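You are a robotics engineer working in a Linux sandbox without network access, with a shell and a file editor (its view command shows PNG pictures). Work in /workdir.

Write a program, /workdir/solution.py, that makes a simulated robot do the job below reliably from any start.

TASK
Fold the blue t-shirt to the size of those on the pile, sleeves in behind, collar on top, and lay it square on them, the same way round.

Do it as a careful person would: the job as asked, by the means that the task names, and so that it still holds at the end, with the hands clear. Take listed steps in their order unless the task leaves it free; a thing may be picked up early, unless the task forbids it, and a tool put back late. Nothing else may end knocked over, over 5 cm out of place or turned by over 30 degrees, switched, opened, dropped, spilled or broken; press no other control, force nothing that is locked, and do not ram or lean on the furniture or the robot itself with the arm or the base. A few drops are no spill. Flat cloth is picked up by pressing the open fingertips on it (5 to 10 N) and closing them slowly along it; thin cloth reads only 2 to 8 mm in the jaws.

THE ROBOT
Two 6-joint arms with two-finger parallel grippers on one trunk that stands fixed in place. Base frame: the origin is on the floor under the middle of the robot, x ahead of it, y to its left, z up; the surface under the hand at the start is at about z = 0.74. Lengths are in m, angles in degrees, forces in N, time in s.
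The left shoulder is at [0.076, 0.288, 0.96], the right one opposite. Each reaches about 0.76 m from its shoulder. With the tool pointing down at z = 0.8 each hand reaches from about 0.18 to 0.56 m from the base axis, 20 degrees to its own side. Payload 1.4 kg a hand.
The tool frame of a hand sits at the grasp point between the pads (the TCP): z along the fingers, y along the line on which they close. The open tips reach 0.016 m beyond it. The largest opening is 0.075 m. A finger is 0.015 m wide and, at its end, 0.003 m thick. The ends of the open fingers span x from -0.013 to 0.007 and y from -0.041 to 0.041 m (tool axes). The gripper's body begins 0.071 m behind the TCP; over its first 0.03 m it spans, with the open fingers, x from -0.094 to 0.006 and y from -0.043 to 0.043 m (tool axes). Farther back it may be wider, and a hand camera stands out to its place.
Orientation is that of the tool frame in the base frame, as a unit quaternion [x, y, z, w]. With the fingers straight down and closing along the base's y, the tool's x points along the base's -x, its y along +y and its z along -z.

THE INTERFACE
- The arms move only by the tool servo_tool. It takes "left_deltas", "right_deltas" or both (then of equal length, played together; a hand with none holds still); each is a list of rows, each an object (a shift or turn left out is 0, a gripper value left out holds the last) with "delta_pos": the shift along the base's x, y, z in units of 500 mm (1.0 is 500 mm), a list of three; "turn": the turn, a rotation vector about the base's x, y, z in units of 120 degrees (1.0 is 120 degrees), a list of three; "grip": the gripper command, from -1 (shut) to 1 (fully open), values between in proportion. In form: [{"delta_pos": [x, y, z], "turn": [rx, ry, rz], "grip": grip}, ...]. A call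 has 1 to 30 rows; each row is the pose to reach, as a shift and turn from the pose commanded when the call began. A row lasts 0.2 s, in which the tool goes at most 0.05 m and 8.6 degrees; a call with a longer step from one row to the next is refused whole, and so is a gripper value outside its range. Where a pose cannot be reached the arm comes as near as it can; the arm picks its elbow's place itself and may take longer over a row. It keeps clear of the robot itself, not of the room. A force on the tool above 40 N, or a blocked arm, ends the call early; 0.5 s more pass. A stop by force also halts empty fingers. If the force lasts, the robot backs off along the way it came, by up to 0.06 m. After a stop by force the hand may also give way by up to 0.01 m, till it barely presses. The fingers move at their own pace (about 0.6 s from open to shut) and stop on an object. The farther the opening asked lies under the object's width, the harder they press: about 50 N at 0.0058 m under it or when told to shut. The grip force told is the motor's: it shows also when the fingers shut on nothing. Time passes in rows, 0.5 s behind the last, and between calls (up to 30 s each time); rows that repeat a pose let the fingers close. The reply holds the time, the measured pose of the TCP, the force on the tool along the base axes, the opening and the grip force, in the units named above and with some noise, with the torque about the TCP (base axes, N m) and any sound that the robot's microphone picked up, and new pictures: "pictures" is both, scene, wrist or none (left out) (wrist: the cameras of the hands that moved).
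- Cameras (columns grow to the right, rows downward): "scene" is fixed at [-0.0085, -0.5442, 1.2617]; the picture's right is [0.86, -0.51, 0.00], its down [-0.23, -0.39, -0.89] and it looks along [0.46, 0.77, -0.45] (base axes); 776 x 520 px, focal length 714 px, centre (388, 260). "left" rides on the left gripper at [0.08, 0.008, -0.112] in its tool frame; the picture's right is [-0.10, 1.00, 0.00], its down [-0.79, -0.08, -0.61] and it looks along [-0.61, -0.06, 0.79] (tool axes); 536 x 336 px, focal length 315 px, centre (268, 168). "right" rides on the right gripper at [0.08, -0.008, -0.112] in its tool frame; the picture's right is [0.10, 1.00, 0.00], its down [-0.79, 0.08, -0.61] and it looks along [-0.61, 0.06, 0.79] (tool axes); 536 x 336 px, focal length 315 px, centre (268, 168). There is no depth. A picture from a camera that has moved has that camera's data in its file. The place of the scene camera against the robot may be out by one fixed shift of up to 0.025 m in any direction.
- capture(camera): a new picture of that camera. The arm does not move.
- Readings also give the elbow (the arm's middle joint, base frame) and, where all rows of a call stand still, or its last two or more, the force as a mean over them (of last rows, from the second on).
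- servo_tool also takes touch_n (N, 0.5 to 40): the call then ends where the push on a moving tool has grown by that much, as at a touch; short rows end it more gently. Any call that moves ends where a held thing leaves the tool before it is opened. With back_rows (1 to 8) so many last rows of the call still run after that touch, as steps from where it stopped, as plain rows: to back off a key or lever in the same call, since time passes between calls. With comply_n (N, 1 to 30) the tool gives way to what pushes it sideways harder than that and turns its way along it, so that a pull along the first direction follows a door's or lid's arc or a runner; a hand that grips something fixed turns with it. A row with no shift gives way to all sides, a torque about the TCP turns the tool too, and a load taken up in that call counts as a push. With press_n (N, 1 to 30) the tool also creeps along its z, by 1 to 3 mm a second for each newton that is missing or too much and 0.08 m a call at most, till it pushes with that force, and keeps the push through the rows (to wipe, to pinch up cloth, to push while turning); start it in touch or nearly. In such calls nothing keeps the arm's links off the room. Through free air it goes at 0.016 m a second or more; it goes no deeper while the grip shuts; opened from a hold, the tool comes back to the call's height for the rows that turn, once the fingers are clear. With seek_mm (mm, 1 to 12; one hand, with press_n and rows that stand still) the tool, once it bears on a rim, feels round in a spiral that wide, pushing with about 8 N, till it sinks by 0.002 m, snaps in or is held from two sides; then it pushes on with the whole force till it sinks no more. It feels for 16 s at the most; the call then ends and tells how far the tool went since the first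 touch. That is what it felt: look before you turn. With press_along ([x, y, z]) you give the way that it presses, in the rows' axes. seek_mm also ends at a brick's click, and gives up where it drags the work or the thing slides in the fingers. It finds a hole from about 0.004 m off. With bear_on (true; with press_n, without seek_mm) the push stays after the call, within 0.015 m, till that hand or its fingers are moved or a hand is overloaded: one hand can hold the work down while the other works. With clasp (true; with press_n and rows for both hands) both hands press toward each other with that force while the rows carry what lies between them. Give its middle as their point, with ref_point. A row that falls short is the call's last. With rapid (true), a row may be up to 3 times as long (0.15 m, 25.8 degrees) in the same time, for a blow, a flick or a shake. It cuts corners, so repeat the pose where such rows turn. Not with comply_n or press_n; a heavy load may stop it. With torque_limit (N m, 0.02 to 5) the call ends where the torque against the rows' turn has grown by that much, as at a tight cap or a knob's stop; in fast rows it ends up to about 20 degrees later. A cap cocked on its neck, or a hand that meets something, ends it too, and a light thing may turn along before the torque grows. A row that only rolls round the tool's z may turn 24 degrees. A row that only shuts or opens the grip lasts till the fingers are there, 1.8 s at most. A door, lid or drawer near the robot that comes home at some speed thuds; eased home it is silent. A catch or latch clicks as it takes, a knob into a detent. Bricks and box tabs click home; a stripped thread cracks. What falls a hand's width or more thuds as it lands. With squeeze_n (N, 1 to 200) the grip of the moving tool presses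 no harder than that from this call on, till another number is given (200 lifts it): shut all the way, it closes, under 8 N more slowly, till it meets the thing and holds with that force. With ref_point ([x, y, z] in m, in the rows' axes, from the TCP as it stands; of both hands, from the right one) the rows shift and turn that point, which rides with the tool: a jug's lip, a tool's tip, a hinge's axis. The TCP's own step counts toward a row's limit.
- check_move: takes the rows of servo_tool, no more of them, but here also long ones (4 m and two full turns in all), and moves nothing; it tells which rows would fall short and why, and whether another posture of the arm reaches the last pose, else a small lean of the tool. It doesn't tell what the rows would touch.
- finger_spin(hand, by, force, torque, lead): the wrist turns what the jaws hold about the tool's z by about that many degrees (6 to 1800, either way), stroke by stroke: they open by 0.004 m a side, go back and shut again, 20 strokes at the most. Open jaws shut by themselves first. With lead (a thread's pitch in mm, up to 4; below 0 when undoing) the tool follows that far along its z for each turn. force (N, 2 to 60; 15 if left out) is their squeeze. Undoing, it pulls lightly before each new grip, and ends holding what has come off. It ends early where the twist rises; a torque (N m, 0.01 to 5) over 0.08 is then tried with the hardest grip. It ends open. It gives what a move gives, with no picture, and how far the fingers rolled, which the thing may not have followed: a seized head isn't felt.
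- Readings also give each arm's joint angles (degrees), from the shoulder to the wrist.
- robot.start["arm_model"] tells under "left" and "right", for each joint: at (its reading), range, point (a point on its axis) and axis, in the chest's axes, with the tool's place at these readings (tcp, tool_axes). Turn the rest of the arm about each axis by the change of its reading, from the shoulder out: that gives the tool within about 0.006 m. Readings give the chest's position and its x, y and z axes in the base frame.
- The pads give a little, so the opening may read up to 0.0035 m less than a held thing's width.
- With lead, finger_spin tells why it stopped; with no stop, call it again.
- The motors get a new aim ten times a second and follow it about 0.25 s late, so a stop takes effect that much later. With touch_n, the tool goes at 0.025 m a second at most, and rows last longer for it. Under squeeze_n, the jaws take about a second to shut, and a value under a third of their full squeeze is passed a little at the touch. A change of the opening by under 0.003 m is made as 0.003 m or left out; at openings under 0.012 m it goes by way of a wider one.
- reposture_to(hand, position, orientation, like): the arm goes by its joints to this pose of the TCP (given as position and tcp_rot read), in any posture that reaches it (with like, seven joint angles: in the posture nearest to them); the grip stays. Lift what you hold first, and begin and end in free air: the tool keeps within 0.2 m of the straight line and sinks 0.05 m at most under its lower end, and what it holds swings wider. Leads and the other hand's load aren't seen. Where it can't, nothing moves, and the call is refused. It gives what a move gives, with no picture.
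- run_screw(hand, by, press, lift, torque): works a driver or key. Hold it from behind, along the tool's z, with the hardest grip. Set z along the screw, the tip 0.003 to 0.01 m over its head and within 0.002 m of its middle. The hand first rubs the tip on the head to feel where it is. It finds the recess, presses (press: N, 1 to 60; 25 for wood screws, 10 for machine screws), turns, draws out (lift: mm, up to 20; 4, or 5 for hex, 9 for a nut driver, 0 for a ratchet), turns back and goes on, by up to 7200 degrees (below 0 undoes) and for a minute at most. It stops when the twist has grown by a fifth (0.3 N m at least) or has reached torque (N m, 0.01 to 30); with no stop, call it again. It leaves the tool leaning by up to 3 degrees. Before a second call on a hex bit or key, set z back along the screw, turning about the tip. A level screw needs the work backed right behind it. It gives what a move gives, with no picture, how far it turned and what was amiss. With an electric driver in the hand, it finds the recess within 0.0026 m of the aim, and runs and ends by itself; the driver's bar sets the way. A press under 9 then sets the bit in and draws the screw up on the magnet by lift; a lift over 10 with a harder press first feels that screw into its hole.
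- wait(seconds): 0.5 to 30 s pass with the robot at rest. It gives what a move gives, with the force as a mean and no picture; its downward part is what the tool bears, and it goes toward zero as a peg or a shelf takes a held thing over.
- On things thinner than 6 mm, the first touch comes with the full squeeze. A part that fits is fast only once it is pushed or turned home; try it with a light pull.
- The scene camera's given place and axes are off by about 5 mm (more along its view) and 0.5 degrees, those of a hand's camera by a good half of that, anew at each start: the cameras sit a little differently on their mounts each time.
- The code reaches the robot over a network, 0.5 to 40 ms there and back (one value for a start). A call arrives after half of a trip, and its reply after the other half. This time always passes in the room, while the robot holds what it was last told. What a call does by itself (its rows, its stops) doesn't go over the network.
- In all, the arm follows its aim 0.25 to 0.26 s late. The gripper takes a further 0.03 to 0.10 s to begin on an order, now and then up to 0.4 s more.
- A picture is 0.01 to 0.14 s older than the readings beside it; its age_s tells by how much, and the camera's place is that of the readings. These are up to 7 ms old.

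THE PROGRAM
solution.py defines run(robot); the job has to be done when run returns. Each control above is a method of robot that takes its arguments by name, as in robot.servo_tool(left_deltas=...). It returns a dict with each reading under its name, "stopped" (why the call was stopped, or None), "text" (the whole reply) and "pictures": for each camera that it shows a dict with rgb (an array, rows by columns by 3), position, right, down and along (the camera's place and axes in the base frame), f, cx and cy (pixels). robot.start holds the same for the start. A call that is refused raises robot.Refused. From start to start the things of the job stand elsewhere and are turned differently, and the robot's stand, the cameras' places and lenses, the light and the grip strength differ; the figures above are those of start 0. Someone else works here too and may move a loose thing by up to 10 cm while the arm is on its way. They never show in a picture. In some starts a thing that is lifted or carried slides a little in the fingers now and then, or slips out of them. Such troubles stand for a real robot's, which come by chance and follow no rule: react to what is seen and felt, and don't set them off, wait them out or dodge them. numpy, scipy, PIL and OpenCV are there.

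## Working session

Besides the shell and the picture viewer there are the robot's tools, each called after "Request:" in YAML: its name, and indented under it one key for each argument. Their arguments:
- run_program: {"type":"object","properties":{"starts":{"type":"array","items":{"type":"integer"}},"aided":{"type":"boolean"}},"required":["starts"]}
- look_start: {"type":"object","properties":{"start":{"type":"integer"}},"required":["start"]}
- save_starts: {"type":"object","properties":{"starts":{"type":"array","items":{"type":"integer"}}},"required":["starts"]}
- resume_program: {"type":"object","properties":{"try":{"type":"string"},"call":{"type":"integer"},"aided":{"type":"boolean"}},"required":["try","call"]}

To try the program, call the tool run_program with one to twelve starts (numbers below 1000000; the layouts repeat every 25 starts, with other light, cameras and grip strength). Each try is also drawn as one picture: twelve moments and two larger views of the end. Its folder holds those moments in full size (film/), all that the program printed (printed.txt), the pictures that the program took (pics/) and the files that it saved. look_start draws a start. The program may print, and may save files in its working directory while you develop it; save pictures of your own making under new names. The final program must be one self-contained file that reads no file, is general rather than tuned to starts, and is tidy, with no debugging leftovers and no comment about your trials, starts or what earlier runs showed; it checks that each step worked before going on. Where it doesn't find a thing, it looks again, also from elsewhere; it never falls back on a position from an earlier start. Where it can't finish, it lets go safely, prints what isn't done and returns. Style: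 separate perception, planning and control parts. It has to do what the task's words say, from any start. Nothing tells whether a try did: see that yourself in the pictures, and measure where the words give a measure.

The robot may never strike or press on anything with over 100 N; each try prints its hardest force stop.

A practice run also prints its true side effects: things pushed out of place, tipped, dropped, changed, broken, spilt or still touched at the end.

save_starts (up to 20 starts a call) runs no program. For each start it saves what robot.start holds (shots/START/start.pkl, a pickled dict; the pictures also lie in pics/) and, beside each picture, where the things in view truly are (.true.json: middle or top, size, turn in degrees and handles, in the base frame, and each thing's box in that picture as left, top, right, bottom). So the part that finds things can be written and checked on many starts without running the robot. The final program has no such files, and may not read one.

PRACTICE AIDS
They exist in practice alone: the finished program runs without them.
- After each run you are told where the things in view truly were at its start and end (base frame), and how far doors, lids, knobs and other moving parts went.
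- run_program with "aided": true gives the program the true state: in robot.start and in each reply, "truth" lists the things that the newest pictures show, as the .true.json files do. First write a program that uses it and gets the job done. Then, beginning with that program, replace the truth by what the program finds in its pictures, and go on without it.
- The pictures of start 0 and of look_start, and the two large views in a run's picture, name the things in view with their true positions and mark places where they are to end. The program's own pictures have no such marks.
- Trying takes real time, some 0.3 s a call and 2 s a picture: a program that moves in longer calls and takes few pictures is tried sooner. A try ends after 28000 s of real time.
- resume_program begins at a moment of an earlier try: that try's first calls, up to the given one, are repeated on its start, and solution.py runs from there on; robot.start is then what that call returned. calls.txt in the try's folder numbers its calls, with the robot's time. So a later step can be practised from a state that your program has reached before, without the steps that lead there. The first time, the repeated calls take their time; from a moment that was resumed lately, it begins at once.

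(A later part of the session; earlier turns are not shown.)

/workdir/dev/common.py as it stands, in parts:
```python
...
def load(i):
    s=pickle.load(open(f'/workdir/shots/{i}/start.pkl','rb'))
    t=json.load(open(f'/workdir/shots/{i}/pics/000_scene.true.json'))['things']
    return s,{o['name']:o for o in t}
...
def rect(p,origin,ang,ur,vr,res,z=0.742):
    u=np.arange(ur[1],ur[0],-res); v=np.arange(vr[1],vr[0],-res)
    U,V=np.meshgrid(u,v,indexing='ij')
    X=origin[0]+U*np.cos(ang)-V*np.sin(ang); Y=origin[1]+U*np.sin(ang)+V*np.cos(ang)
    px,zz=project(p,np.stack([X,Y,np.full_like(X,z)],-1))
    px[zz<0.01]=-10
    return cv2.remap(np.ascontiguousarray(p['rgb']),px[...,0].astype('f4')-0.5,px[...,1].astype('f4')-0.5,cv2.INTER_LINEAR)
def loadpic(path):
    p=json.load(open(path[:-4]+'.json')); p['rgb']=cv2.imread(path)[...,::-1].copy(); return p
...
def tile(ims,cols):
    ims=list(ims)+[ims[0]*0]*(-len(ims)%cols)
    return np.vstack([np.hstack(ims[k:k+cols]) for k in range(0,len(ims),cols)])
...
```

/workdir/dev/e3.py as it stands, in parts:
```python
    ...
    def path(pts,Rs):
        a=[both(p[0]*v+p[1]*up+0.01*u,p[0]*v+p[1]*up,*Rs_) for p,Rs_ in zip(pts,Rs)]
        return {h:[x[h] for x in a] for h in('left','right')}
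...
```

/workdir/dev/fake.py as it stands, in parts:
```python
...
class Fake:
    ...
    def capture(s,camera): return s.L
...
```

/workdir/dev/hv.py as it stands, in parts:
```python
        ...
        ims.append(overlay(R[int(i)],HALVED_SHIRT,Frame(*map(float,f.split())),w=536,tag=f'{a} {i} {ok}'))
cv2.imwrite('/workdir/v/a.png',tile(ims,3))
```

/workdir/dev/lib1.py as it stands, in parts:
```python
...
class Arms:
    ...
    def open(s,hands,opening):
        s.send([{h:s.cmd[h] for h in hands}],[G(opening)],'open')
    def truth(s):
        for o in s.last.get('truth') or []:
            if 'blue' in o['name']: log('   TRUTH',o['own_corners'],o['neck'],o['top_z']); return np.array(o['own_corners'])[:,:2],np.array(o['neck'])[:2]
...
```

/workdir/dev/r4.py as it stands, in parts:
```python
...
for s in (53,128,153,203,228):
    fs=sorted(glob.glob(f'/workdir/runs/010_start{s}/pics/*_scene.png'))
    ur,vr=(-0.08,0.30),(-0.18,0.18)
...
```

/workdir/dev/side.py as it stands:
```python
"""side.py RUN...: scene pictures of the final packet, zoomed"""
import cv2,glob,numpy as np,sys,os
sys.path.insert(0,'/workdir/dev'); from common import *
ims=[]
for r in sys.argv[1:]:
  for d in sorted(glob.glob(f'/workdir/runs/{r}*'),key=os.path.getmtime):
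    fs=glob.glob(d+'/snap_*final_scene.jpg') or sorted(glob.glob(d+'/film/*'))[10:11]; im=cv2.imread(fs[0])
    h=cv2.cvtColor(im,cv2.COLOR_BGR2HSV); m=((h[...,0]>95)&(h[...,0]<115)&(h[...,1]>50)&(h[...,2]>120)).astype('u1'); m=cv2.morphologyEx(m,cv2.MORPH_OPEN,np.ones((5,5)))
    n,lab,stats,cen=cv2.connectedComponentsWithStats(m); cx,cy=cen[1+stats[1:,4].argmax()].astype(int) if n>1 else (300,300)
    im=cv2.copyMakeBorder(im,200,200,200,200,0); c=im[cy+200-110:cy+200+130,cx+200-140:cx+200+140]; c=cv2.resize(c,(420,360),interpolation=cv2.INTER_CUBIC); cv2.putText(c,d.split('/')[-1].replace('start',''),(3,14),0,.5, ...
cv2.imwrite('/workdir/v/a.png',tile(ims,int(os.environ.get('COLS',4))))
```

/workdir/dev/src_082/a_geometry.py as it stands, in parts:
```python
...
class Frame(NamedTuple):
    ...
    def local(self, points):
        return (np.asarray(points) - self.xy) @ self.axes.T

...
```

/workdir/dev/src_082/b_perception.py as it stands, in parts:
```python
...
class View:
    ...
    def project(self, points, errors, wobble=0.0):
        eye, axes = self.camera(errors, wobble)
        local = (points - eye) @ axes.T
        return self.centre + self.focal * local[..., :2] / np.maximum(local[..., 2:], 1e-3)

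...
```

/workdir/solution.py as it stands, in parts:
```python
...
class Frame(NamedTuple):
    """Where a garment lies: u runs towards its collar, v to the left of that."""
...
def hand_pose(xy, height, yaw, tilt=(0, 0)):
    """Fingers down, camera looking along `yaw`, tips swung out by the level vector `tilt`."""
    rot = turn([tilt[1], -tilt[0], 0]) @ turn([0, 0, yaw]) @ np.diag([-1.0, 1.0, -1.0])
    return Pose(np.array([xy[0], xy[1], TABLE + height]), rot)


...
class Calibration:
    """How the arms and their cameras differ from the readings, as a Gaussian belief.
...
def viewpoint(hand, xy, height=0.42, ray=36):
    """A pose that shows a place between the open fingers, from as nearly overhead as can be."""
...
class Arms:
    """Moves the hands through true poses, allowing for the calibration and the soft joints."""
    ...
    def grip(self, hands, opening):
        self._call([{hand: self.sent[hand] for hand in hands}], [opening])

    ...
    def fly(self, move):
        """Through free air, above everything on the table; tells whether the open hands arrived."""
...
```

Request:
run_program:
  starts: [2000,2002,2004,2006,2008,2010,2012,2014,2016,2018,2020,2022]

```text
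start 2000: the program ran to its end; ended at 190 s after 84 calls; force stops 0; side effects: none; picture: runs/082_start2000/film.png
truly, at the start (base frame, m): blue t-shirt middle [0.448, -0.034, 0.742], its own corners (two of the hem, then the upper outer ends) [[0.205, 0.116, 0.742], [0.229, -0.216, 0.742], [0.581, -0.277, 0.743], [0.545, 0.226, 0.743]], the middle of its top edge [0.65, -0.019, 0.742], 100% lying open; folded pink t-shirt middle [0.327, -0.485, 0.771], turned -89.0 degrees; folded cream t-shirt middle [0.337, -0.481, 0.75], turned -91.0 degrees; press lid middle [0.452, 0.37, 0.758], turned -90.0 degrees
truly, at the end (base frame, m): blue t-shirt middle [0.318, -0.481, 0.792], its own corners (two of the hem, then the upper outer ends) [[0.404, -0.452, 0.783], [0.404, -0.484, 0.783], [0.344, -0.422, 0.783], [0.342, -0.518, 0.791]], the middle of its top edge [0.437, -0.484, 0.783], 29% lying open; folded pink t-shirt middle [0.328, -0.486, 0.771], turned -87.0 degrees; folded cream t-shirt middle [0.339, -0.486, 0.75], turned -90.0 degrees
Done: the t-shirt lies folded on the pile.

start 2002: the program ran to its end; ended at 185 s after 82 calls; force stops 0; side effects: none; picture: runs/082_start2002/film.png
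truly, at the start (base frame, m): blue t-shirt middle [0.449, 0.069, 0.742], its own corners (two of the hem, then the upper outer ends) [[0.212, 0.228, 0.742], [0.223, -0.104, 0.742], [0.572, -0.179, 0.743], [0.556, 0.325, 0.743]], the middle of its top edge [0.652, 0.076, 0.742], 100% lying open; folded pink t-shirt middle [0.327, -0.385, 0.771], turned -89.0 degrees; folded cream t-shirt middle [0.337, -0.381, 0.75], turned -91.0 degrees; red oak leaf middle [0.282, 0.47, 0.753], turned -90.0 degrees; leaf rest middle [0.325, 0.47, 0.746], turned -90.0 degrees; yellow beech leaf middle [0.367, 0.47, 0.753], turned -90.0 degrees; green salal leaf middle [0.197, 0.47, 0.753], turned -90.0 degrees; press lid middle [0.452, 0.47, 0.758], turned -90.0 degrees
truly, at the end (base frame, m): blue t-shirt middle [0.318, -0.384, 0.792], its own corners (two of the hem, then the upper outer ends) [[0.414, -0.36, 0.783], [0.402, -0.379, 0.783], [0.335, -0.32, 0.783], [0.328, -0.422, 0.791]], the middle of its top edge [0.433, -0.393, 0.784], 28% lying open; folded pink t-shirt middle [0.331, -0.384, 0.771], turned -89.0 degrees; folded cream t-shirt middle [0.343, -0.383, 0.75], turned -89.0 degrees; red oak leaf middle [0.282, 0.47, 0.753], turned -90.0 degrees; green salal leaf middle [0.197, 0.47, 0.753], turned -90.0 degrees; leaf rest middle [0.325, 0.47, 0.746], turned -90.0 degrees; yellow beech leaf middle [0.367, 0.47, 0.753], turned -90.0 degrees; press lid middle [0.452, 0.47, 0.758], turned -90.0 degrees
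Done: the t-shirt lies folded on the pile.

start 2004: the program ran to its end; ended at 190 s after 83 calls; force stops 0; side effects: none; picture: runs/082_start2004/film.png
truly, at the start (base frame, m): blue t-shirt middle [0.426, 0.023, 0.742], its own corners (two of the hem, then the upper outer ends) [[0.194, 0.189, 0.742], [0.195, -0.144, 0.742], [0.541, -0.229, 0.743], [0.54, 0.276, 0.743]], the middle of its top edge [0.629, 0.023, 0.742], 100% lying open; folded pink t-shirt middle [0.327, -0.435, 0.771], turned -89.0 degrees; folded cream t-shirt middle [0.337, -0.431, 0.75], turned -91.0 degrees; red oak leaf middle [0.282, 0.42, 0.753], turned -90.0 degrees; yellow beech leaf middle [0.367, 0.42, 0.753], turned -90.0 degrees; leaf rest middle [0.325, 0.42, 0.746], turned -90.0 degrees; green salal leaf middle [0.197, 0.42, 0.753], turned -90.0 degrees; press lid middle [0.452, 0.42, 0.758], turned -90.0 degrees
truly, at the end (base frame, m): blue t-shirt middle [0.325, -0.438, 0.793], its own corners (two of the hem, then the upper outer ends) [[0.408, -0.429, 0.783], [0.419, -0.443, 0.783], [0.364, -0.376, 0.783], [0.335, -0.481, 0.791]], the middle of its top edge [0.443, -0.441, 0.793], 28% lying open; red oak leaf middle [0.282, 0.42, 0.753], turned -90.0 degrees; folded pink t-shirt middle [0.332, -0.44, 0.771], turned -88.0 degrees; green salal leaf middle [0.197, 0.42, 0.753], turned -90.0 degrees; leaf rest middle [0.325, 0.42, 0.746], turned -90.0 degrees; folded cream t-shirt middle [0.343, -0.44, 0.75], turned -89.0 degrees; yellow beech leaf middle [0.367, 0.42, 0.753], turned -90.0 degrees; press lid middle [0.452, 0.42, 0.758], turned -90.0 degrees; press base middle [0.332, 0.63, 0.769], turned -90.0 degrees; wing nut middle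 [0.447, 0.585, 0.75], turned -90.0 degrees
Done: the t-shirt lies folded on the pile.

start 2006: the program ran to its end; ended at 181 s after 81 calls; force stops 0; side effects: none; picture: runs/082_start2006/film.png
truly, at the start (base frame, m): blue t-shirt middle [0.478, 0.039, 0.742], its own corners (two of the hem, then the upper outer ends) [[0.271, 0.236, 0.742], [0.226, -0.094, 0.742], [0.557, -0.226, 0.743], [0.626, 0.274, 0.743]], the middle of its top edge [0.679, 0.012, 0.742], 100% lying open; folded pink t-shirt middle [0.377, -0.385, 0.771], turned -89.0 degrees; folded cream t-shirt middle [0.387, -0.381, 0.75], turned -91.0 degrees; leaf rest middle [0.375, 0.47, 0.746], turned -90.0 degrees; yellow beech leaf middle [0.417, 0.47, 0.753], turned -90.0 degrees
truly, at the end (base frame, m): blue t-shirt middle [0.353, -0.384, 0.792], its own corners (two of the hem, then the upper outer ends) [[0.453, -0.346, 0.783], [0.424, -0.374, 0.783], [0.366, -0.322, 0.783], [0.377, -0.415, 0.791]], the middle of its top edge [0.473, -0.393, 0.783], 29% lying open; folded pink t-shirt middle [0.37, -0.386, 0.771], turned -89.0 degrees
Done: the t-shirt lies folded on the pile.

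start 2008: the program ran to its end; ended at 176 s after 82 calls; force stops 0; side effects: none; picture: runs/082_start2008/film.png
truly, at the start (base frame, m): blue t-shirt middle [0.45, 0.031, 0.742], its own corners (two of the hem, then the upper outer ends) [[0.192, 0.153, 0.742], [0.252, -0.174, 0.742], [0.608, -0.196, 0.743], [0.517, 0.3, 0.743]], the middle of its top edge [0.65, 0.068, 0.742], 100% lying open; folded pink t-shirt middle [0.377, -0.435, 0.771], turned -89.0 degrees; folded cream t-shirt middle [0.387, -0.431, 0.75], turned -91.0 degrees; leaf rest middle [0.375, 0.42, 0.746], turned -90.0 degrees; yellow beech leaf middle [0.417, 0.42, 0.753], turned -90.0 degrees
truly, at the end (base frame, m): blue t-shirt middle [0.365, -0.434, 0.792], its own corners (two of the hem, then the upper outer ends) [[0.463, -0.411, 0.783], [0.447, -0.426, 0.783], [0.386, -0.371, 0.783], [0.373, -0.479, 0.791]], the middle of its top edge [0.482, -0.441, 0.783], 28% lying open; folded pink t-shirt middle [0.38, -0.436, 0.771], turned -89.0 degrees; folded cream t-shirt middle [0.391, -0.436, 0.75], turned -90.0 degrees
Done: the t-shirt lies folded on the pile.

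start 2010: the program ran to its end; ended at 180 s after 81 calls; force stops 0; side effects: none; picture: runs/082_start2010/film.png
truly, at the start (base frame, m): blue t-shirt middle [0.473, 0.036, 0.742], its own corners (two of the hem, then the upper outer ends) [[0.22, 0.167, 0.742], [0.268, -0.163, 0.742], [0.623, -0.197, 0.743], [0.55, 0.302, 0.743]], the middle of its top edge [0.674, 0.066, 0.742], 100% lying open; folded pink t-shirt middle [0.327, -0.385, 0.771], turned -89.0 degrees; folded cream t-shirt middle [0.337, -0.381, 0.75], turned -91.0 degrees; yellow beech leaf middle [0.367, 0.47, 0.753], turned -90.0 degrees; red oak leaf middle [0.282, 0.47, 0.753], turned -90.0 degrees; leaf rest middle [0.325, 0.47, 0.746], turned -90.0 degrees; press lid middle [0.452, 0.47, 0.758], turned -90.0 degrees; green salal leaf middle [0.197, 0.47, 0.753], turned -90.0 degrees
truly, at the end (base frame, m): blue t-shirt middle [0.32, -0.38, 0.792], its own corners (two of the hem, then the upper outer ends) [[0.408, -0.359, 0.783], [0.411, -0.383, 0.783], [0.346, -0.318, 0.783], [0.328, -0.421, 0.791]], the middle of its top edge [0.436, -0.387, 0.786], 28% lying open; folded pink t-shirt middle [0.33, -0.387, 0.771], turned -88.0 degrees; red oak leaf middle [0.282, 0.47, 0.753], turned -90.0 degrees; green salal leaf middle [0.197, 0.47, 0.753], turned -90.0 degrees; leaf rest middle [0.325, 0.47, 0.746], turned -90.0 degrees; yellow beech leaf middle [0.367, 0.47, 0.753], turned -90.0 degrees; press lid middle [0.452, 0.47, 0.758], turned -90.0 degrees; wing nut middle [0.447, 0.635, 0.75], turned -90.0 degrees; press base middle [0.332, 0.68, 0.769], turned -90.0 degrees
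Done: the t-shirt lies folded on the pile.

start 2012: the program ran to its end; ended at 191 s after 84 calls; force stops 0; side effects: none; picture: runs/082_start2012/film.png
truly, at the start (base frame, m): blue t-shirt middle [0.417, -0.05, 0.742], its own corners (two of the hem, then the upper outer ends) [[0.173, 0.097, 0.742], [0.2, -0.235, 0.742], [0.552, -0.293, 0.743], [0.511, 0.21, 0.743]], the middle of its top edge [0.619, -0.034, 0.742], 100% lying open; folded pink t-shirt middle [0.327, -0.435, 0.771], turned -89.0 degrees; folded cream t-shirt middle [0.337, -0.431, 0.75], turned -91.0 degrees; yellow beech leaf middle [0.367, 0.42, 0.753], turned -90.0 degrees; leaf rest middle [0.325, 0.42, 0.746], turned -90.0 degrees; press lid middle [0.452, 0.42, 0.758], turned -90.0 degrees; green salal leaf middle [0.197, 0.42, 0.753], turned -90.0 degrees
truly, at the end (base frame, m): blue t-shirt middle [0.323, -0.43, 0.792], its own corners (two of the hem, then the upper outer ends) [[0.412, -0.406, 0.783], [0.399, -0.422, 0.783], [0.352, -0.365, 0.783], [0.344, -0.469, 0.791]], the middle of its top edge [0.444, -0.438, 0.783], 29% lying open; red oak leaf middle [0.282, 0.42, 0.753], turned -90.0 degrees; folded pink t-shirt middle [0.334, -0.435, 0.771], turned -89.0 degrees; green salal leaf middle [0.197, 0.42, 0.753], turned -90.0 degrees; leaf rest middle [0.325, 0.42, 0.746], turned -90.0 degrees; yellow beech leaf middle [0.367, 0.42, 0.753], turned -90.0 degrees; folded cream t-shirt middle [0.345, -0.435, 0.75], turned -90.0 degrees; press lid middle [0.452, 0.42, 0.758], turned -90.0 degrees; press base middle [0.332, 0.63, 0.769], turned -90.0 degrees
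Done: the t-shirt lies folded on the pile.

start 2014: the program ran to its end; ended at 177 s after 82 calls; force stops 0; side effects: none; picture: runs/082_start2014/film.png
truly, at the start (base frame, m): blue t-shirt middle [0.524, 0.033, 0.742], its own corners (two of the hem, then the upper outer ends) [[0.298, 0.207, 0.742], [0.287, -0.126, 0.742], [0.631, -0.223, 0.743], [0.647, 0.281, 0.743]], the middle of its top edge [0.727, 0.026, 0.742], 100% lying open; green salal leaf middle [0.297, 0.47, 0.753], turned -90.0 degrees; red oak leaf middle [0.382, 0.47, 0.753], turned -90.0 degrees; leaf rest middle [0.424, 0.47, 0.746], turned -90.0 degrees; folded pink t-shirt middle [0.427, -0.385, 0.771], turned -89.0 degrees; yellow beech leaf middle [0.467, 0.47, 0.753], turned -90.0 degrees; folded cream t-shirt middle [0.437, -0.38, 0.75], turned -91.0 degrees
truly, at the end (base frame, m): blue t-shirt middle [0.411, -0.386, 0.792], its own corners (two of the hem, then the upper outer ends) [[0.499, -0.379, 0.783], [0.496, -0.391, 0.783], [0.439, -0.324, 0.783], [0.428, -0.441, 0.791]], the middle of its top edge [0.529, -0.387, 0.784], 27% lying open; folded pink t-shirt middle [0.42, -0.389, 0.771], turned -89.0 degrees; green salal leaf middle [0.297, 0.47, 0.753], turned -90.0 degrees; folded cream t-shirt middle [0.433, -0.387, 0.75], turned -89.0 degrees; red oak leaf middle [0.382, 0.47, 0.753], turned -90.0 degrees; leaf rest middle [0.424, 0.47, 0.746], turned -90.0 degrees; yellow beech leaf middle [0.467, 0.47, 0.753], turned -90.0 degrees
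Done: the t-shirt lies folded on the pile.

start 2016: the program ran to its end; ended at 182 s after 82 calls; force stops 0; side effects: none; picture: runs/082_start2016/film.png
truly, at the start (base frame, m): blue t-shirt middle [0.44, 0.1, 0.742], its own corners (two of the hem, then the upper outer ends) [[0.166, 0.181, 0.742], [0.276, -0.133, 0.742], [0.631, -0.1, 0.743], [0.465, 0.376, 0.743]], the middle of its top edge [0.631, 0.167, 0.742], 100% lying open; yellow beech leaf middle [0.367, 0.52, 0.753], turned -90.0 degrees; leaf rest middle [0.324, 0.52, 0.746], turned -90.0 degrees; folded pink t-shirt middle [0.327, -0.335, 0.771], turned -89.0 degrees; folded cream t-shirt middle [0.337, -0.331, 0.75], turned -91.0 degrees; press lid middle [0.452, 0.52, 0.758], turned -90.0 degrees
truly, at the end (base frame, m): blue t-shirt middle [0.32, -0.34, 0.792], its own corners (two of the hem, then the upper outer ends) [[0.4, -0.323, 0.783], [0.411, -0.341, 0.783], [0.36, -0.278, 0.783], [0.329, -0.384, 0.792]], the middle of its top edge [0.439, -0.34, 0.783], 29% lying open; folded pink t-shirt middle [0.328, -0.342, 0.771], turned -89.0 degrees; folded cream t-shirt middle [0.34, -0.341, 0.75], turned -89.0 degrees; press lid middle [0.452, 0.52, 0.758], turned -90.0 degrees
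Done: the t-shirt lies folded on the pile.

start 2018: the program ran to its end; ended at 178 s after 82 calls; force stops 0; side effects: none; picture: runs/082_start2018/film.png
truly, at the start (base frame, m): blue t-shirt middle [0.444, -0.001, 0.742], its own corners (two of the hem, then the upper outer ends) [[0.187, 0.124, 0.742], [0.244, -0.204, 0.742], [0.6, -0.23, 0.743], [0.514, 0.267, 0.743]], the middle of its top edge [0.644, 0.034, 0.742], 100% lying open; yellow beech leaf middle [0.417, 0.47, 0.753], turned -90.0 degrees; leaf rest middle [0.374, 0.47, 0.746], turned -90.0 degrees; press lid middle [0.502, 0.47, 0.758], turned -90.0 degrees; folded pink t-shirt middle [0.377, -0.385, 0.771], turned -89.0 degrees; folded cream t-shirt middle [0.387, -0.38, 0.75], turned -91.0 degrees
truly, at the end (base frame, m): blue t-shirt middle [0.366, -0.386, 0.792], its own corners (two of the hem, then the upper outer ends) [[0.449, -0.37, 0.783], [0.453, -0.386, 0.783], [0.398, -0.321, 0.783], [0.382, -0.432, 0.791]], the middle of its top edge [0.487, -0.389, 0.783], 28% lying open; folded pink t-shirt middle [0.377, -0.39, 0.771], turned -89.0 degrees; folded cream t-shirt middle [0.39, -0.389, 0.75], turned -89.0 degrees
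Done: the t-shirt lies folded on the pile.

start 2020: the program ran to its end; ended at 186 s after 83 calls; force stops 0; side effects: none; picture: runs/082_start2020/film.png
truly, at the start (base frame, m): blue t-shirt middle [0.415, -0.062, 0.742], its own corners (two of the hem, then the upper outer ends) [[0.182, 0.102, 0.742], [0.185, -0.231, 0.742], [0.532, -0.313, 0.743], [0.527, 0.192, 0.743]], the middle of its top edge [0.618, -0.06, 0.742], 100% lying open; folded pink t-shirt middle [0.327, -0.485, 0.771], turned -89.0 degrees; folded cream t-shirt middle [0.337, -0.481, 0.75], turned -91.0 degrees; red oak leaf middle [0.282, 0.37, 0.753], turned -90.0 degrees; green salal leaf middle [0.197, 0.37, 0.753], turned -90.0 degrees; leaf rest middle [0.325, 0.37, 0.746], turned -90.0 degrees; yellow beech leaf middle [0.367, 0.37, 0.753], turned -90.0 degrees; press lid middle [0.452, 0.37, 0.758], turned -90.0 degrees
truly, at the end (base frame, m): blue t-shirt middle [0.317, -0.478, 0.792], its own corners (two of the hem, then the upper outer ends) [[0.42, -0.456, 0.783], [0.395, -0.473, 0.783], [0.33, -0.417, 0.783], [0.333, -0.517, 0.791]], the middle of its top edge [0.434, -0.487, 0.783], 28% lying open; red oak leaf middle [0.282, 0.37, 0.753], turned -90.0 degrees; green salal leaf middle [0.197, 0.37, 0.753], turned -90.0 degrees; leaf rest middle [0.325, 0.37, 0.746], turned -90.0 degrees; yellow beech leaf middle [0.367, 0.37, 0.753], turned -90.0 degrees; press lid middle [0.452, 0.37, 0.758], turned -90.0 degrees; press base middle [0.332, 0.58, 0.769], turned -90.0 degrees; wing nut middle [0.447, 0.535, 0.75], turned -90.0 degrees
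Done: the t-shirt lies folded on the pile.

start 2022: the program ran to its end; ended at 182 s after 81 calls; force stops 0; side effects: none; picture: runs/082_start2022/film.png
truly, at the start (base frame, m): blue t-shirt middle [0.441, -0.043, 0.742], its own corners (two of the hem, then the upper outer ends) [[0.189, 0.09, 0.742], [0.235, -0.24, 0.742], [0.589, -0.277, 0.743], [0.517, 0.221, 0.742]], the middle of its top edge [0.642, -0.015, 0.742], 100% lying open; folded pink t-shirt middle [0.377, -0.435, 0.771], turned -89.0 degrees; folded cream t-shirt middle [0.387, -0.431, 0.75], turned -91.0 degrees; red oak leaf middle [0.332, 0.42, 0.753], turned -90.0 degrees; leaf rest middle [0.375, 0.42, 0.746], turned -90.0 degrees; yellow beech leaf middle [0.417, 0.42, 0.753], turned -90.0 degrees; press lid middle [0.502, 0.42, 0.758], turned -90.0 degrees
truly, at the end (base frame, m): blue t-shirt middle [0.376, -0.432, 0.792], its own corners (two of the hem, then the upper outer ends) [[0.454, -0.415, 0.783], [0.468, -0.443, 0.783], [0.414, -0.379, 0.785], [0.382, -0.475, 0.793]], the middle of its top edge [0.496, -0.433, 0.783], 29% lying open; green salal leaf middle [0.247, 0.42, 0.753], turned -90.0 degrees; red oak leaf middle [0.332, 0.42, 0.753], turned -90.0 degrees; folded pink t-shirt middle [0.383, -0.436, 0.771], turned -89.0 degrees; leaf rest middle [0.375, 0.42, 0.746], turned -90.0 degrees; yellow beech leaf middle [0.417, 0.42, 0.753], turned -90.0 degrees; press lid middle [0.502, 0.42, 0.758], turned -90.0 degrees; press base middle [0.382, 0.63, 0.769], turned -90.0 degrees
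Done: the t-shirt lies folded on the pile.
```

View /workdir/runs/082_start2006/film.png

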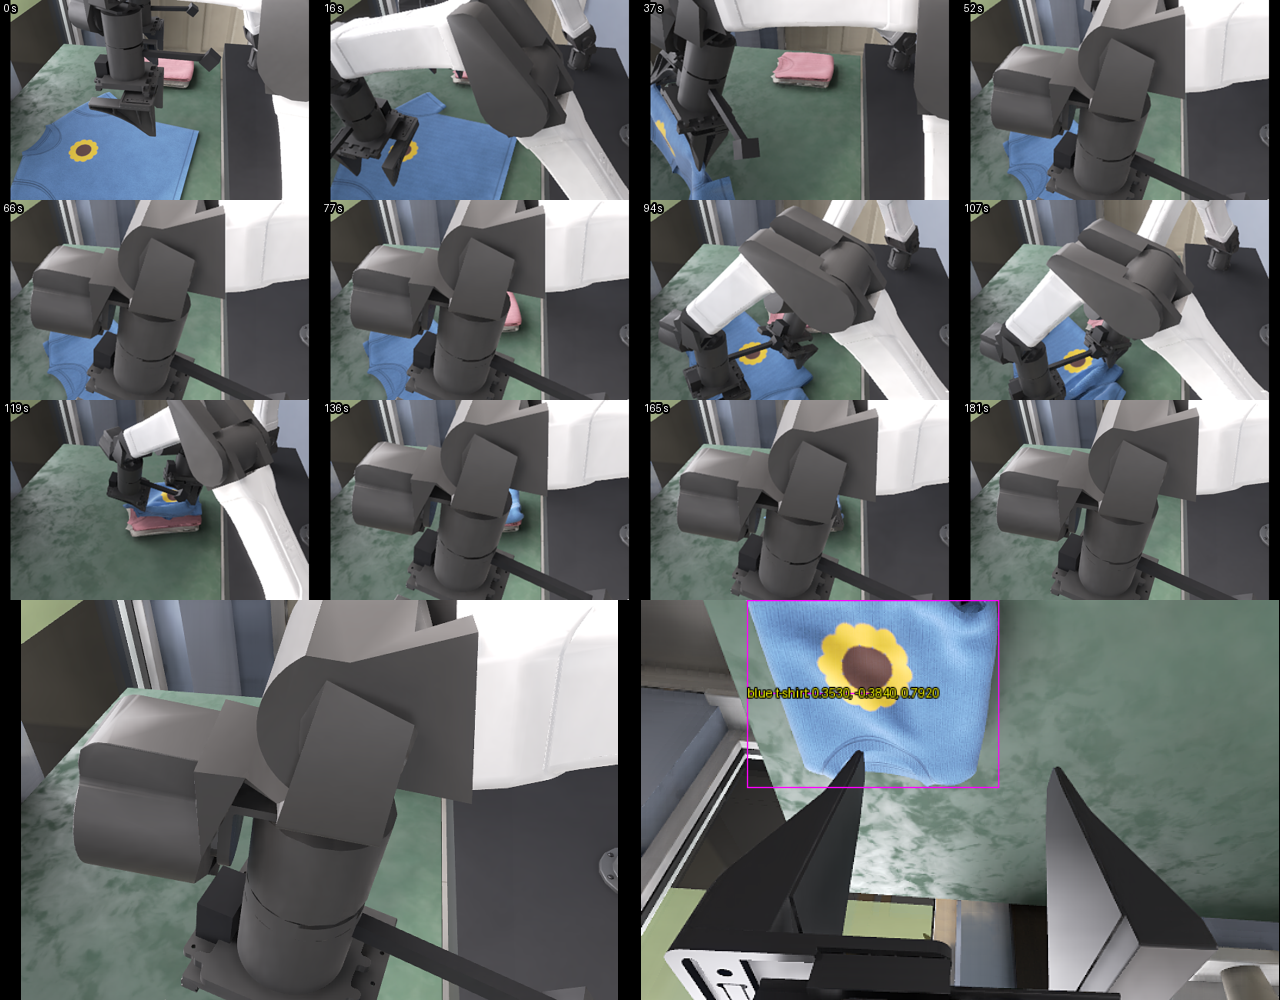

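```bash
cd /workdir && ls runs/082_start2006 runs/082_start2006/film runs/082_start2006/pics && cat dev/common.py && cat dev/rec.py && python dev/side.py 082
```

```text
runs/082_start2006:
calls.txt
film
film.png
pics
printed.txt
solution.py

runs/082_start2006/film:
00_0s.png
01_16s.png
02_37s.png
03_52s.png
04_66s.png
05_77s.png
06_94s.png
07_107s.png
08_119s.png
09_136s.png
10_165s.png
11_181s.png

runs/082_start2006/pics:
000_left.json
000_left.png
000_right.json
000_right.png
000_scene.json
000_scene.png
002_left.json
002_left.png
003_right.json
003_right.png
007_right.json
007_right.png
010_left.json
010_left.png
011_right.json
011_right.png
013_left.json
013_left.png
014_right.json
014_right.png
031_right.json
031_right.png
035_right.json
035_right.png
045_right.json
045_right.png
047_right.json
047_right.png
049_right.json
049_right.png
053_left.json
053_left.png
057_right.json
057_right.png
058_left.json
058_left.png
088_right.json
088_right.png
090_right.json
090_right.png
094_left.json
094_left.png
104_right.json
104_right.png
import json,pickle,numpy as np,cv2
def load(i):
    s=pickle.load(open(f'/workdir/shots/{i}/start.pkl','rb'))
    t=json.load(open(f'/workdir/shots/{i}/pics/000_scene.true.json'))['things']
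    return s,{o['name']:o for o in t}
def project(p,P):
    d=np.asarray(P,float)-np.asarray(p['position'])
    z=d@np.asarray(p['along'])
    return np.stack([p['cx']+p['f']*(d@np.asarray(p['right']))/z,p['cy']+p['f']*(d@np.asarray(p['down']))/z],-1),z
def shirt_pose(o):
    c=np.array(o['centre'][:2]); n=np.array(o['neck'][:2]); d=n-c
    return c,np.arctan2(d[1],d[0])
def rect(p,origin,ang,ur,vr,res,z=0.742):
    u=np.arange(ur[1],ur[0],-res); v=np.arange(vr[1],vr[0],-res)
    U,V=np.meshgrid(u,v,indexing='ij')
    X=origin[0]+U*np.cos(ang)-V*np.sin(ang); Y=origin[1]+U*np.sin(ang)+V*np.cos(ang)
    px,zz=project(p,np.stack([X,Y,np.full_like(X,z)],-1))
    px[zz<0.01]=-10
    return cv2.remap(np.ascontiguousarray(p['rgb']),px[...,0].astype('f4')-0.5,px[...,1].astype('f4')-0.5,cv2.INTER_LINEAR)
def loadpic(path):
    p=json.load(open(path[:-4]+'.json')); p['rgb']=cv2.imread(path)[...,::-1].copy(); return p
def grid(im,ur,vr,res,step=0.05):
    im=im.copy(); ov=im.copy()
    for u in np.arange(np.ceil(ur[0]/step)*step,ur[1],step): cv2.line(ov,(0,int((ur[1]-u)/res)),(5000,int((ur[1]-u)/res)),(255,255,255),1)
    for v in np.arange(np.ceil(vr[0]/step)*step,vr[1],step): cv2.line(ov,(int((vr[1]-v)/res),0),(int((vr[1]-v)/res),5000),(255,255,255),1)
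    return cv2.addWeighted(im,0.7,ov,0.3,0)
def tile(ims,cols):
    ims=list(ims)+[ims[0]*0]*(-len(ims)%cols)
    return np.vstack([np.hstack(ims[k:k+cols]) for k in range(0,len(ims),cols)])
OUT=[(0,.1665),(.26,.165),(.245,.205),(.344,.252),(.405,.137),(.435,.066),(.449,.054),(.434,0)]
OUT=np.array(OUT+[(u,-v) for u,v in OUT[-2::-1]])
def shirt_frame(o):
    c=np.array(o['own_corners'])[:,:2]; hem=(c[0]+c[1])/2; n=np.array(o['neck'][:2])-hem; return hem,n/np.linalg.norm(n)
def place(pts,o,n,z):
    pts=np.asarray(pts,float); W=o+pts[:,:1]*n+pts[:,1:2]*np.array([-n[1],n[0]]); return np.c_[W,np.full(len(W),z)]
import sys,os; sys.path.insert(0,'/workdir/dev'); from common import *
exec(''.join(open('/workdir/src/'+f).read() for f in sorted(os.listdir('/workdir/src')) if f[0] in 'abc'))
np.set_printoptions(suppress=True,precision=1,linewidth=200)
def recs(run,st): return pickle.load(open(f'/workdir/runs/{run}_start{st}/rec.pkl','rb'))
def calib(r):
    c=Calibration(); c.mean=r['mean'].copy(); c.covariance=r['cov'].copy(); return c
def true_pile(r): o=r['truth']['pink']; return Frame(*o['centre'][:2],o['yaw']+90)
def true_shirt(r): o,n=shirt_frame(r['truth']['blue']); return Frame(*o,bearing(n))
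def overlay(r,shape,frame,mean=None,w=390,tag=''):
    v=View(r['reading'],r['hand']); im=r['reading']['pictures'][r['hand']]['rgb'][...,::-1].copy(); mean=r['mean'] if mean is None else mean
    if shape is not None:
        for q in v.project(shape.edge(frame),mean[Calibration.part(r['hand'])]): cv2.circle(im,tuple(np.clip(q,-9999,9999).astype(int).tolist()),2,(0,0,255),-1)
    im=cv2.resize(im[::-1,::-1],(w,w*336//536),interpolation=cv2.INTER_AREA); cv2.putText(im,tag+' '+r['hand'][0],(3,14),0,.5,(0,255,255),1); return im
def recal(run,st):
    import re
    R=recs(run,st); L=open(f'/workdir/runs/{run}_start{st}/log.txt').read(); c=Calibration()
    for ids,f in re.findall(r'LOC the blue t-shirt \[([\d, ]+)\] ok \(([-\d. ]+)\)',L):
        locate(FLAT_SHIRT,[View(R[int(i)]['reading'],R[int(i)]['hand']) for i in ids.split(',')],c,Frame(*map(float,f.split())),True)
    return R,L,c
```

```bash
cd /workdir && cat runs/082_start2006/pics/104_right.json; echo; tail -22 runs/082_start2006/calls.txt | cut -c1-200; cat > dev/last.py <<'EOF'
"""last.py RUN...: the last overhead picture of each try, rectified round the packet"""
import sys,glob,os; sys.path.insert(0,'/workdir/dev'); from common import *
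ims=[]
for r in sys.argv[1:]:
  for d in sorted(glob.glob(f'/workdir/runs/{r}*'),key=lambda d:int(d.split('start')[-1].split('_')[0])):
    p=loadpic(sorted(glob.glob(d+'/pics/*_right.png'))[-1])
    big=rect(p,(0.37,-0.41),0,(-.3,.3),(-.3,.3),0.002,0.803).astype('f4'); l=np.log(big+4)
    m=((l[...,2]-0.5*(l[...,0]+l[...,1]))>0.2).astype('u1'); m=cv2.morphologyEx(m,cv2.MORPH_OPEN,np.ones((5,5)))
    n,lab,st,cen=cv2.connectedComponentsWithStats(m); k=1+st[1:,4].argmax(); cx=st[k,0]+st[k,2]/2; cy=st[k,1]+st[k,3]/2
    im=rect(p,(0.37+.3-cy*.002,-0.41+.3-cx*.002),0,(-.15,.15),(-.15,.15),0.3/320,0.803)[:320,:320,::-1].copy()
    cv2.putText(im,d.split('/')[-1].replace('start',''),(3,14),0,.5,(0,255,255),1); ims.append(im)
cv2.imwrite('/workdir/v/a.png',tile(ims,min(4,len(ims))))
EOF
python dev/last.py 082
```

```text
{"position": [0.3659, -0.3895, 1.0954], "right": [-0.9833, 0.1797, 0.0291], "down": [0.1813, 0.981, 0.0683], "along": [-0.0162, 0.0724, -0.9972], "f": 314.8, "cx": 268.0, "cy": 168.0, "age_s": 0.028}
60 136.4 s servo_tool
61 138.9 s servo_tool
62 140.4 s servo_tool
63 142.3 s servo_tool
64 144.8 s servo_tool
65 146.2 s servo_tool
66 149.3 s servo_tool
67 149.3 s capture
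68 150.5 s servo_tool
69 150.5 s capture
70 152.9 s servo_tool
71 156.4 s servo_tool
72 156.4 s capture
73 160.1 s servo_tool
74 164.7 s servo_tool
75 165.8 s servo_tool
76 167.7 s servo_tool
77 173.1 s servo_tool
78 174.6 s servo_tool
79 176.9 s servo_tool
80 177.0 s capture
81 180.9 s servo_tool
```

View /workdir/v/a.png

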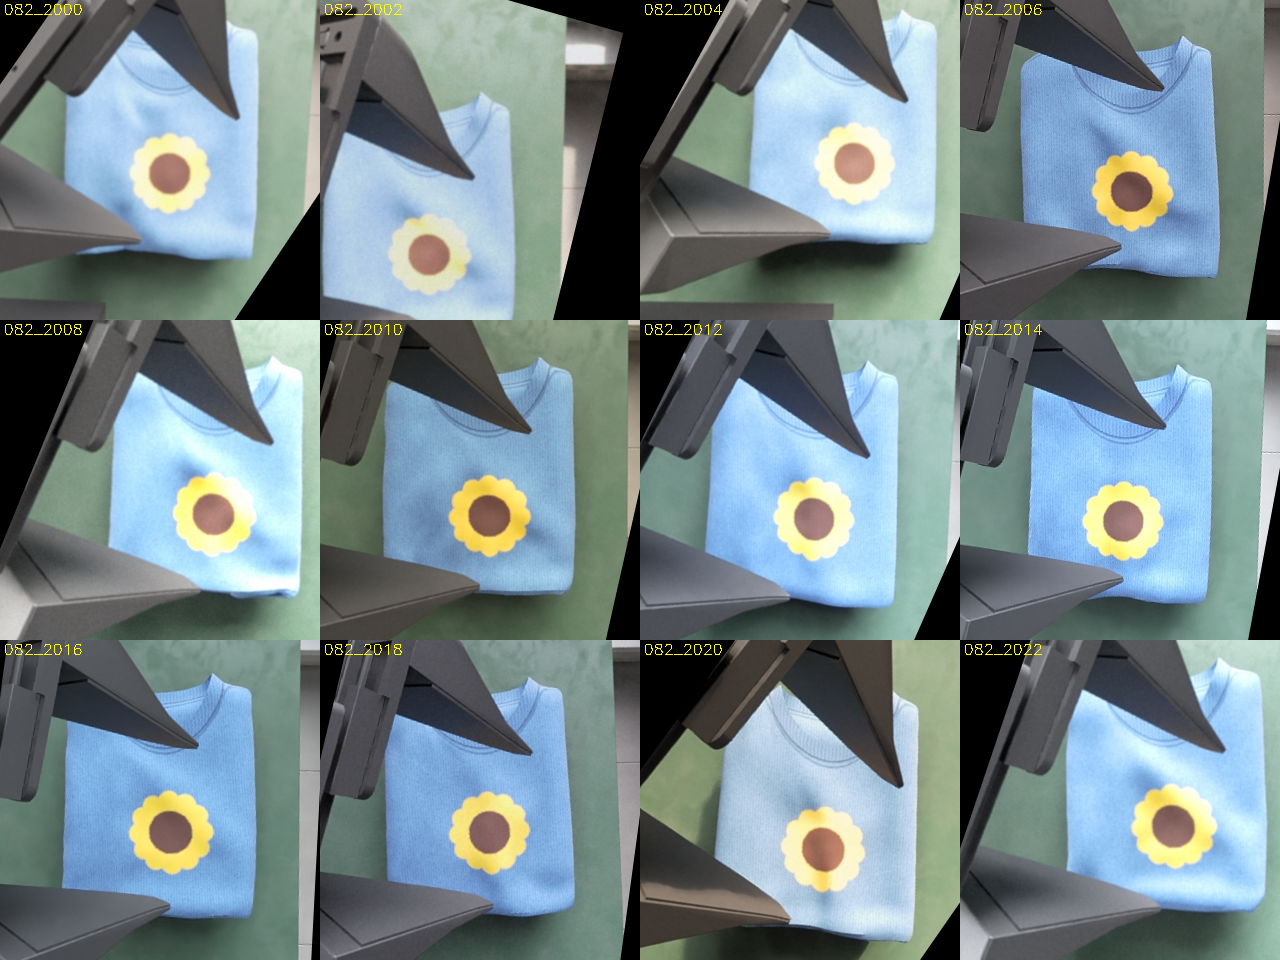

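```bash
cd /workdir && cp solution.py dev/final_082.py && cat > dev/inspect_tail.py <<'EOF'


def run(robot):
    import pickle
    cal = Calibration(); arms = Arms(robot, cal); T = {}
    def note(L):
        for o in L.get('truth') or []:
            for k in ('blue', 'pink', 'cream'):
                if k in o['name']: T[k] = o
    note(robot.capture(camera='right'))
    arms.fly({'left': hand_pose((0.2, 0.45), 0.2, 30)})
    if 'blue' not in T:
        arms.fly({'right': viewpoint('right', (0.37, -0.41))}); note(robot.capture(camera='right'))
    xy = np.array(T['blue']['centre'][:2]); P = Frame(*xy, 0)
    arms.fly({'right': hand_pose(xy + (-0.075, 0), 0.2, 0, (-6, 0))}); arms.grip(['right'], 0.004)
    note(robot.capture(camera='right'))
    arms.fly({'right': hand_pose(xy + (-0.03, 0.13), 0.12, -90, (0, -30))}); arms.grip(['right'], 0.004)
    note(robot.capture(camera='right'))
    arms.fly({'right': hand_pose(xy + (-0.03, -0.13), 0.12, 90, (0, 30))}); arms.grip(['right'], 0.004)
    note(robot.capture(camera='right'))
    arms.fly({'right': hand_pose((0.2, -0.6), 0.25, 0)})
    note(robot.capture(camera='scene'))
    pickle.dump(T, open('truth.pkl', 'wb'))
EOF
cat dev/final_082.py dev/inspect_tail.py > solution.py; for d in runs/082_*; do echo $d $(tail -1 $d/calls.txt); done
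```

```text
runs/082_start2000 84 190.2 s servo_tool
runs/082_start2002 82 184.6 s servo_tool
runs/082_start2004 83 189.8 s servo_tool
runs/082_start2006 81 180.9 s servo_tool
runs/082_start2008 82 176.4 s servo_tool
runs/082_start2010 81 180.3 s servo_tool
runs/082_start2012 84 190.8 s servo_tool
runs/082_start2014 82 176.9 s servo_tool
runs/082_start2016 82 182.0 s servo_tool
runs/082_start2018 82 177.6 s servo_tool
runs/082_start2020 83 186.2 s servo_tool
runs/082_start2022 81 182.0 s servo_tool
```

Request:
resume_program:
  try: "082_start2006"
  call: 81
  aided: true

```text
start 2006: the program ran to its end; ended at 205 s after 14 calls; force stops 0; side effects: none; picture: runs/083_start2006/film.png
truly, at the start (base frame, m): blue t-shirt middle [0.478, 0.039, 0.742], its own corners (two of the hem, then the upper outer ends) [[0.271, 0.236, 0.742], [0.226, -0.094, 0.742], [0.557, -0.226, 0.743], [0.626, 0.274, 0.743]], the middle of its top edge [0.679, 0.012, 0.742], 100% lying open; folded pink t-shirt middle [0.377, -0.385, 0.771], turned -89.0 degrees; folded cream t-shirt middle [0.387, -0.381, 0.75], turned -91.0 degrees; leaf rest middle [0.375, 0.47, 0.746], turned -90.0 degrees; yellow beech leaf middle [0.417, 0.47, 0.753], turned -90.0 degrees
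truly, at the end (base frame, m): blue t-shirt middle [0.353, -0.384, 0.792], its own corners (two of the hem, then the upper outer ends) [[0.453, -0.346, 0.783], [0.424, -0.374, 0.783], [0.366, -0.322, 0.783], [0.377, -0.415, 0.791]], the middle of its top edge [0.473, -0.393, 0.783], 29% lying open; leaf rest middle [0.375, 0.47, 0.746], turned -90.0 degrees; yellow beech leaf middle [0.417, 0.47, 0.753], turned -90.0 degrees; folded pink t-shirt middle [0.37, -0.386, 0.771], turned -89.0 degrees; press lid middle [0.502, 0.47, 0.758], turned -90.0 degrees; folded cream t-shirt middle [0.383, -0.384, 0.75], turned -89.0 degrees
```

```bash
cd /workdir && ls runs/083_start2006 runs/083_start2006/pics && python -c "
import pickle;T=pickle.load(open('runs/083_start2006/truth.pkl','rb'))
for k in T: print(T[k])" && cat > dev/insp.py <<'EOF'
"""insp.py RUN...: end states seen by the inspection program"""
import sys,glob,os; sys.path.insert(0,'/workdir/dev'); from rec import *
ims=[]; W=320
for r in sys.argv[1:]:
  for d in sorted(glob.glob(f'/workdir/runs/{r}*'),key=os.path.getmtime):
    T=pickle.load(open(d+'/truth.pkl','rb')); b=T['blue']; P=Frame(*T['pink']['centre'][:2],T['pink']['yaw']+90); tag=d.split('start')[-1]
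    C=P.local(np.array(b['corners'])[:,:2]); C=np.array(sorted(C.tolist())); C=np.array(sorted(C[:2].tolist(),key=lambda c:-c[1])+sorted(C[2:].tolist(),key=lambda c:-c[1]))
    off=np.abs(np.abs(C)-(.1145,.0945)); n=P.local(b['neck'][:2])
    print(tag,'corners',' '.join('%d,%d'%tuple(c) for c in (C*1000).round()),'| worst off u %d v %d'%tuple((off.max(0)*1000).round()),'| neck %d,%d'%tuple((n*1000).round()),'top',round(b['top_z']*1000-782),'size',b.get('size'))
    row=[cv2.resize(cv2.imread(f)[::-1,::-1],(W,W*336//536),interpolation=cv2.INTER_AREA) for f in sorted(glob.glob(d+'/pics/*_right.png'))[-3:]]
    im=cv2.imread(sorted(glob.glob(d+'/pics/*_scene.png'))[-1]); p=loadpic(sorted(glob.glob(d+'/pics/*_scene.png'))[-1]); q=project(p,[*P.xy,0.78])[0].astype(int)
    im=cv2.copyMakeBorder(im,200,200,200,200,0); s=int(0.2*p['f']/np.linalg.norm(np.array([*P.xy,.78])-p['position']))
    row.append(cv2.resize(im[q[1]+200-s*336//536:q[1]+200+s*336//536,q[0]+200-s:q[0]+200+s],(W,W*336//536),interpolation=cv2.INTER_CUBIC))
    cv2.putText(row[0],tag,(3,14),0,.5,(0,255,255),1); ims+=row
cv2.imwrite('/workdir/v/a.png',tile(ims,4))
EOF
python dev/insp.py 083
```

```text
runs/083_start2006:
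calls.txt
film
film.png
pics
printed.txt
solution.py
truth.pkl

runs/083_start2006/pics:
107_right.json
107_right.png
112_right.json
112_right.png
115_right.json
115_right.png
120_right.json
120_right.png
122_scene.json
122_scene.png
{'name': 'blue t-shirt', 'centre': [0.353, -0.384, 0.792], 'corners': [[0.26, -0.306, 0.797], [0.248, -0.476, 0.797], [0.47, -0.473, 0.79], [0.457, -0.287, 0.788]], 'top_z': 0.819, 'own_corners': [[0.453, -0.346, 0.783], [0.424, -0.374, 0.783], [0.366, -0.322, 0.783], [0.377, -0.415, 0.791]], 'lies_open': 0.29, 'neck': [0.473, -0.393, 0.783]}
{'name': 'folded pink t-shirt', 'centre': [0.37, -0.386, 0.771], 'size': [0.189, 0.229, 0.021], 'yaw': -89.0, 'tilt': 0, 'foot_top_z': [0.761, 0.782]}
{'name': 'folded cream t-shirt', 'centre': [0.383, -0.384, 0.75], 'size': [0.189, 0.229, 0.021], 'yaw': -89.0, 'tilt': 0, 'foot_top_z': [0.738, 0.762]}
2006 corners -109,82 -124,-88 89,97 98,-89 | worst off u 26 v 13 | neck 103,-9 top 37 size None
```

View /workdir/v/a.png

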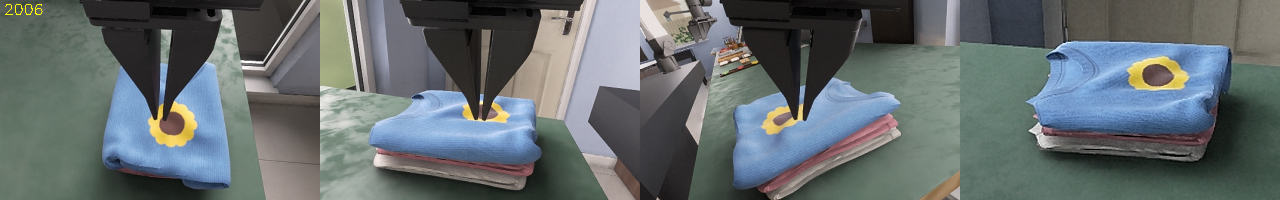

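Request:
resume_program:
  try: "082_start2000"
  call: 84
  aided: true

```text
start 2000: the program ran to its end; ended at 214 s after 14 calls; force stops 0; side effects: none; picture: runs/084_start2000/film.png
truly, at the start (base frame, m): blue t-shirt middle [0.448, -0.034, 0.742], its own corners (two of the hem, then the upper outer ends) [[0.205, 0.116, 0.742], [0.229, -0.216, 0.742], [0.581, -0.277, 0.743], [0.545, 0.226, 0.743]], the middle of its top edge [0.65, -0.019, 0.742], 100% lying open; folded pink t-shirt middle [0.327, -0.485, 0.771], turned -89.0 degrees; folded cream t-shirt middle [0.337, -0.481, 0.75], turned -91.0 degrees; press lid middle [0.452, 0.37, 0.758], turned -90.0 degrees
truly, at the end (base frame, m): blue t-shirt middle [0.318, -0.481, 0.792], its own corners (two of the hem, then the upper outer ends) [[0.404, -0.452, 0.783], [0.404, -0.484, 0.783], [0.344, -0.422, 0.783], [0.342, -0.518, 0.791]], the middle of its top edge [0.437, -0.484, 0.783], 29% lying open; folded pink t-shirt middle [0.328, -0.486, 0.771], turned -87.0 degrees; folded cream t-shirt middle [0.339, -0.486, 0.75], turned -90.0 degrees; press lid middle [0.452, 0.37, 0.758], turned -90.0 degrees
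```

Request:
resume_program:
  try: "082_start2002"
  call: 82
  aided: true

```text
start 2002: the program ran to its end; ended at 208 s after 14 calls; force stops 0; side effects: none; picture: runs/085_start2002/film.png
truly, at the start (base frame, m): blue t-shirt middle [0.449, 0.069, 0.742], its own corners (two of the hem, then the upper outer ends) [[0.212, 0.228, 0.742], [0.223, -0.104, 0.742], [0.572, -0.179, 0.743], [0.556, 0.325, 0.743]], the middle of its top edge [0.652, 0.076, 0.742], 100% lying open; folded pink t-shirt middle [0.327, -0.385, 0.771], turned -89.0 degrees; folded cream t-shirt middle [0.337, -0.381, 0.75], turned -91.0 degrees; red oak leaf middle [0.282, 0.47, 0.753], turned -90.0 degrees; leaf rest middle [0.325, 0.47, 0.746], turned -90.0 degrees; yellow beech leaf middle [0.367, 0.47, 0.753], turned -90.0 degrees; green salal leaf middle [0.197, 0.47, 0.753], turned -90.0 degrees; press lid middle [0.452, 0.47, 0.758], turned -90.0 degrees
truly, at the end (base frame, m): blue t-shirt middle [0.318, -0.384, 0.792], its own corners (two of the hem, then the upper outer ends) [[0.414, -0.36, 0.783], [0.402, -0.379, 0.783], [0.335, -0.32, 0.783], [0.328, -0.422, 0.791]], the middle of its top edge [0.433, -0.393, 0.784], 28% lying open; green salal leaf middle [0.197, 0.47, 0.753], turned -90.0 degrees; red oak leaf middle [0.282, 0.47, 0.753], turned -90.0 degrees; leaf rest middle [0.325, 0.47, 0.746], turned -90.0 degrees; yellow beech leaf middle [0.367, 0.47, 0.753], turned -90.0 degrees; press lid middle [0.452, 0.47, 0.758], turned -90.0 degrees; folded pink t-shirt middle [0.331, -0.384, 0.771], turned -89.0 degrees; folded cream t-shirt middle [0.343, -0.383, 0.75], turned -89.0 degrees
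```

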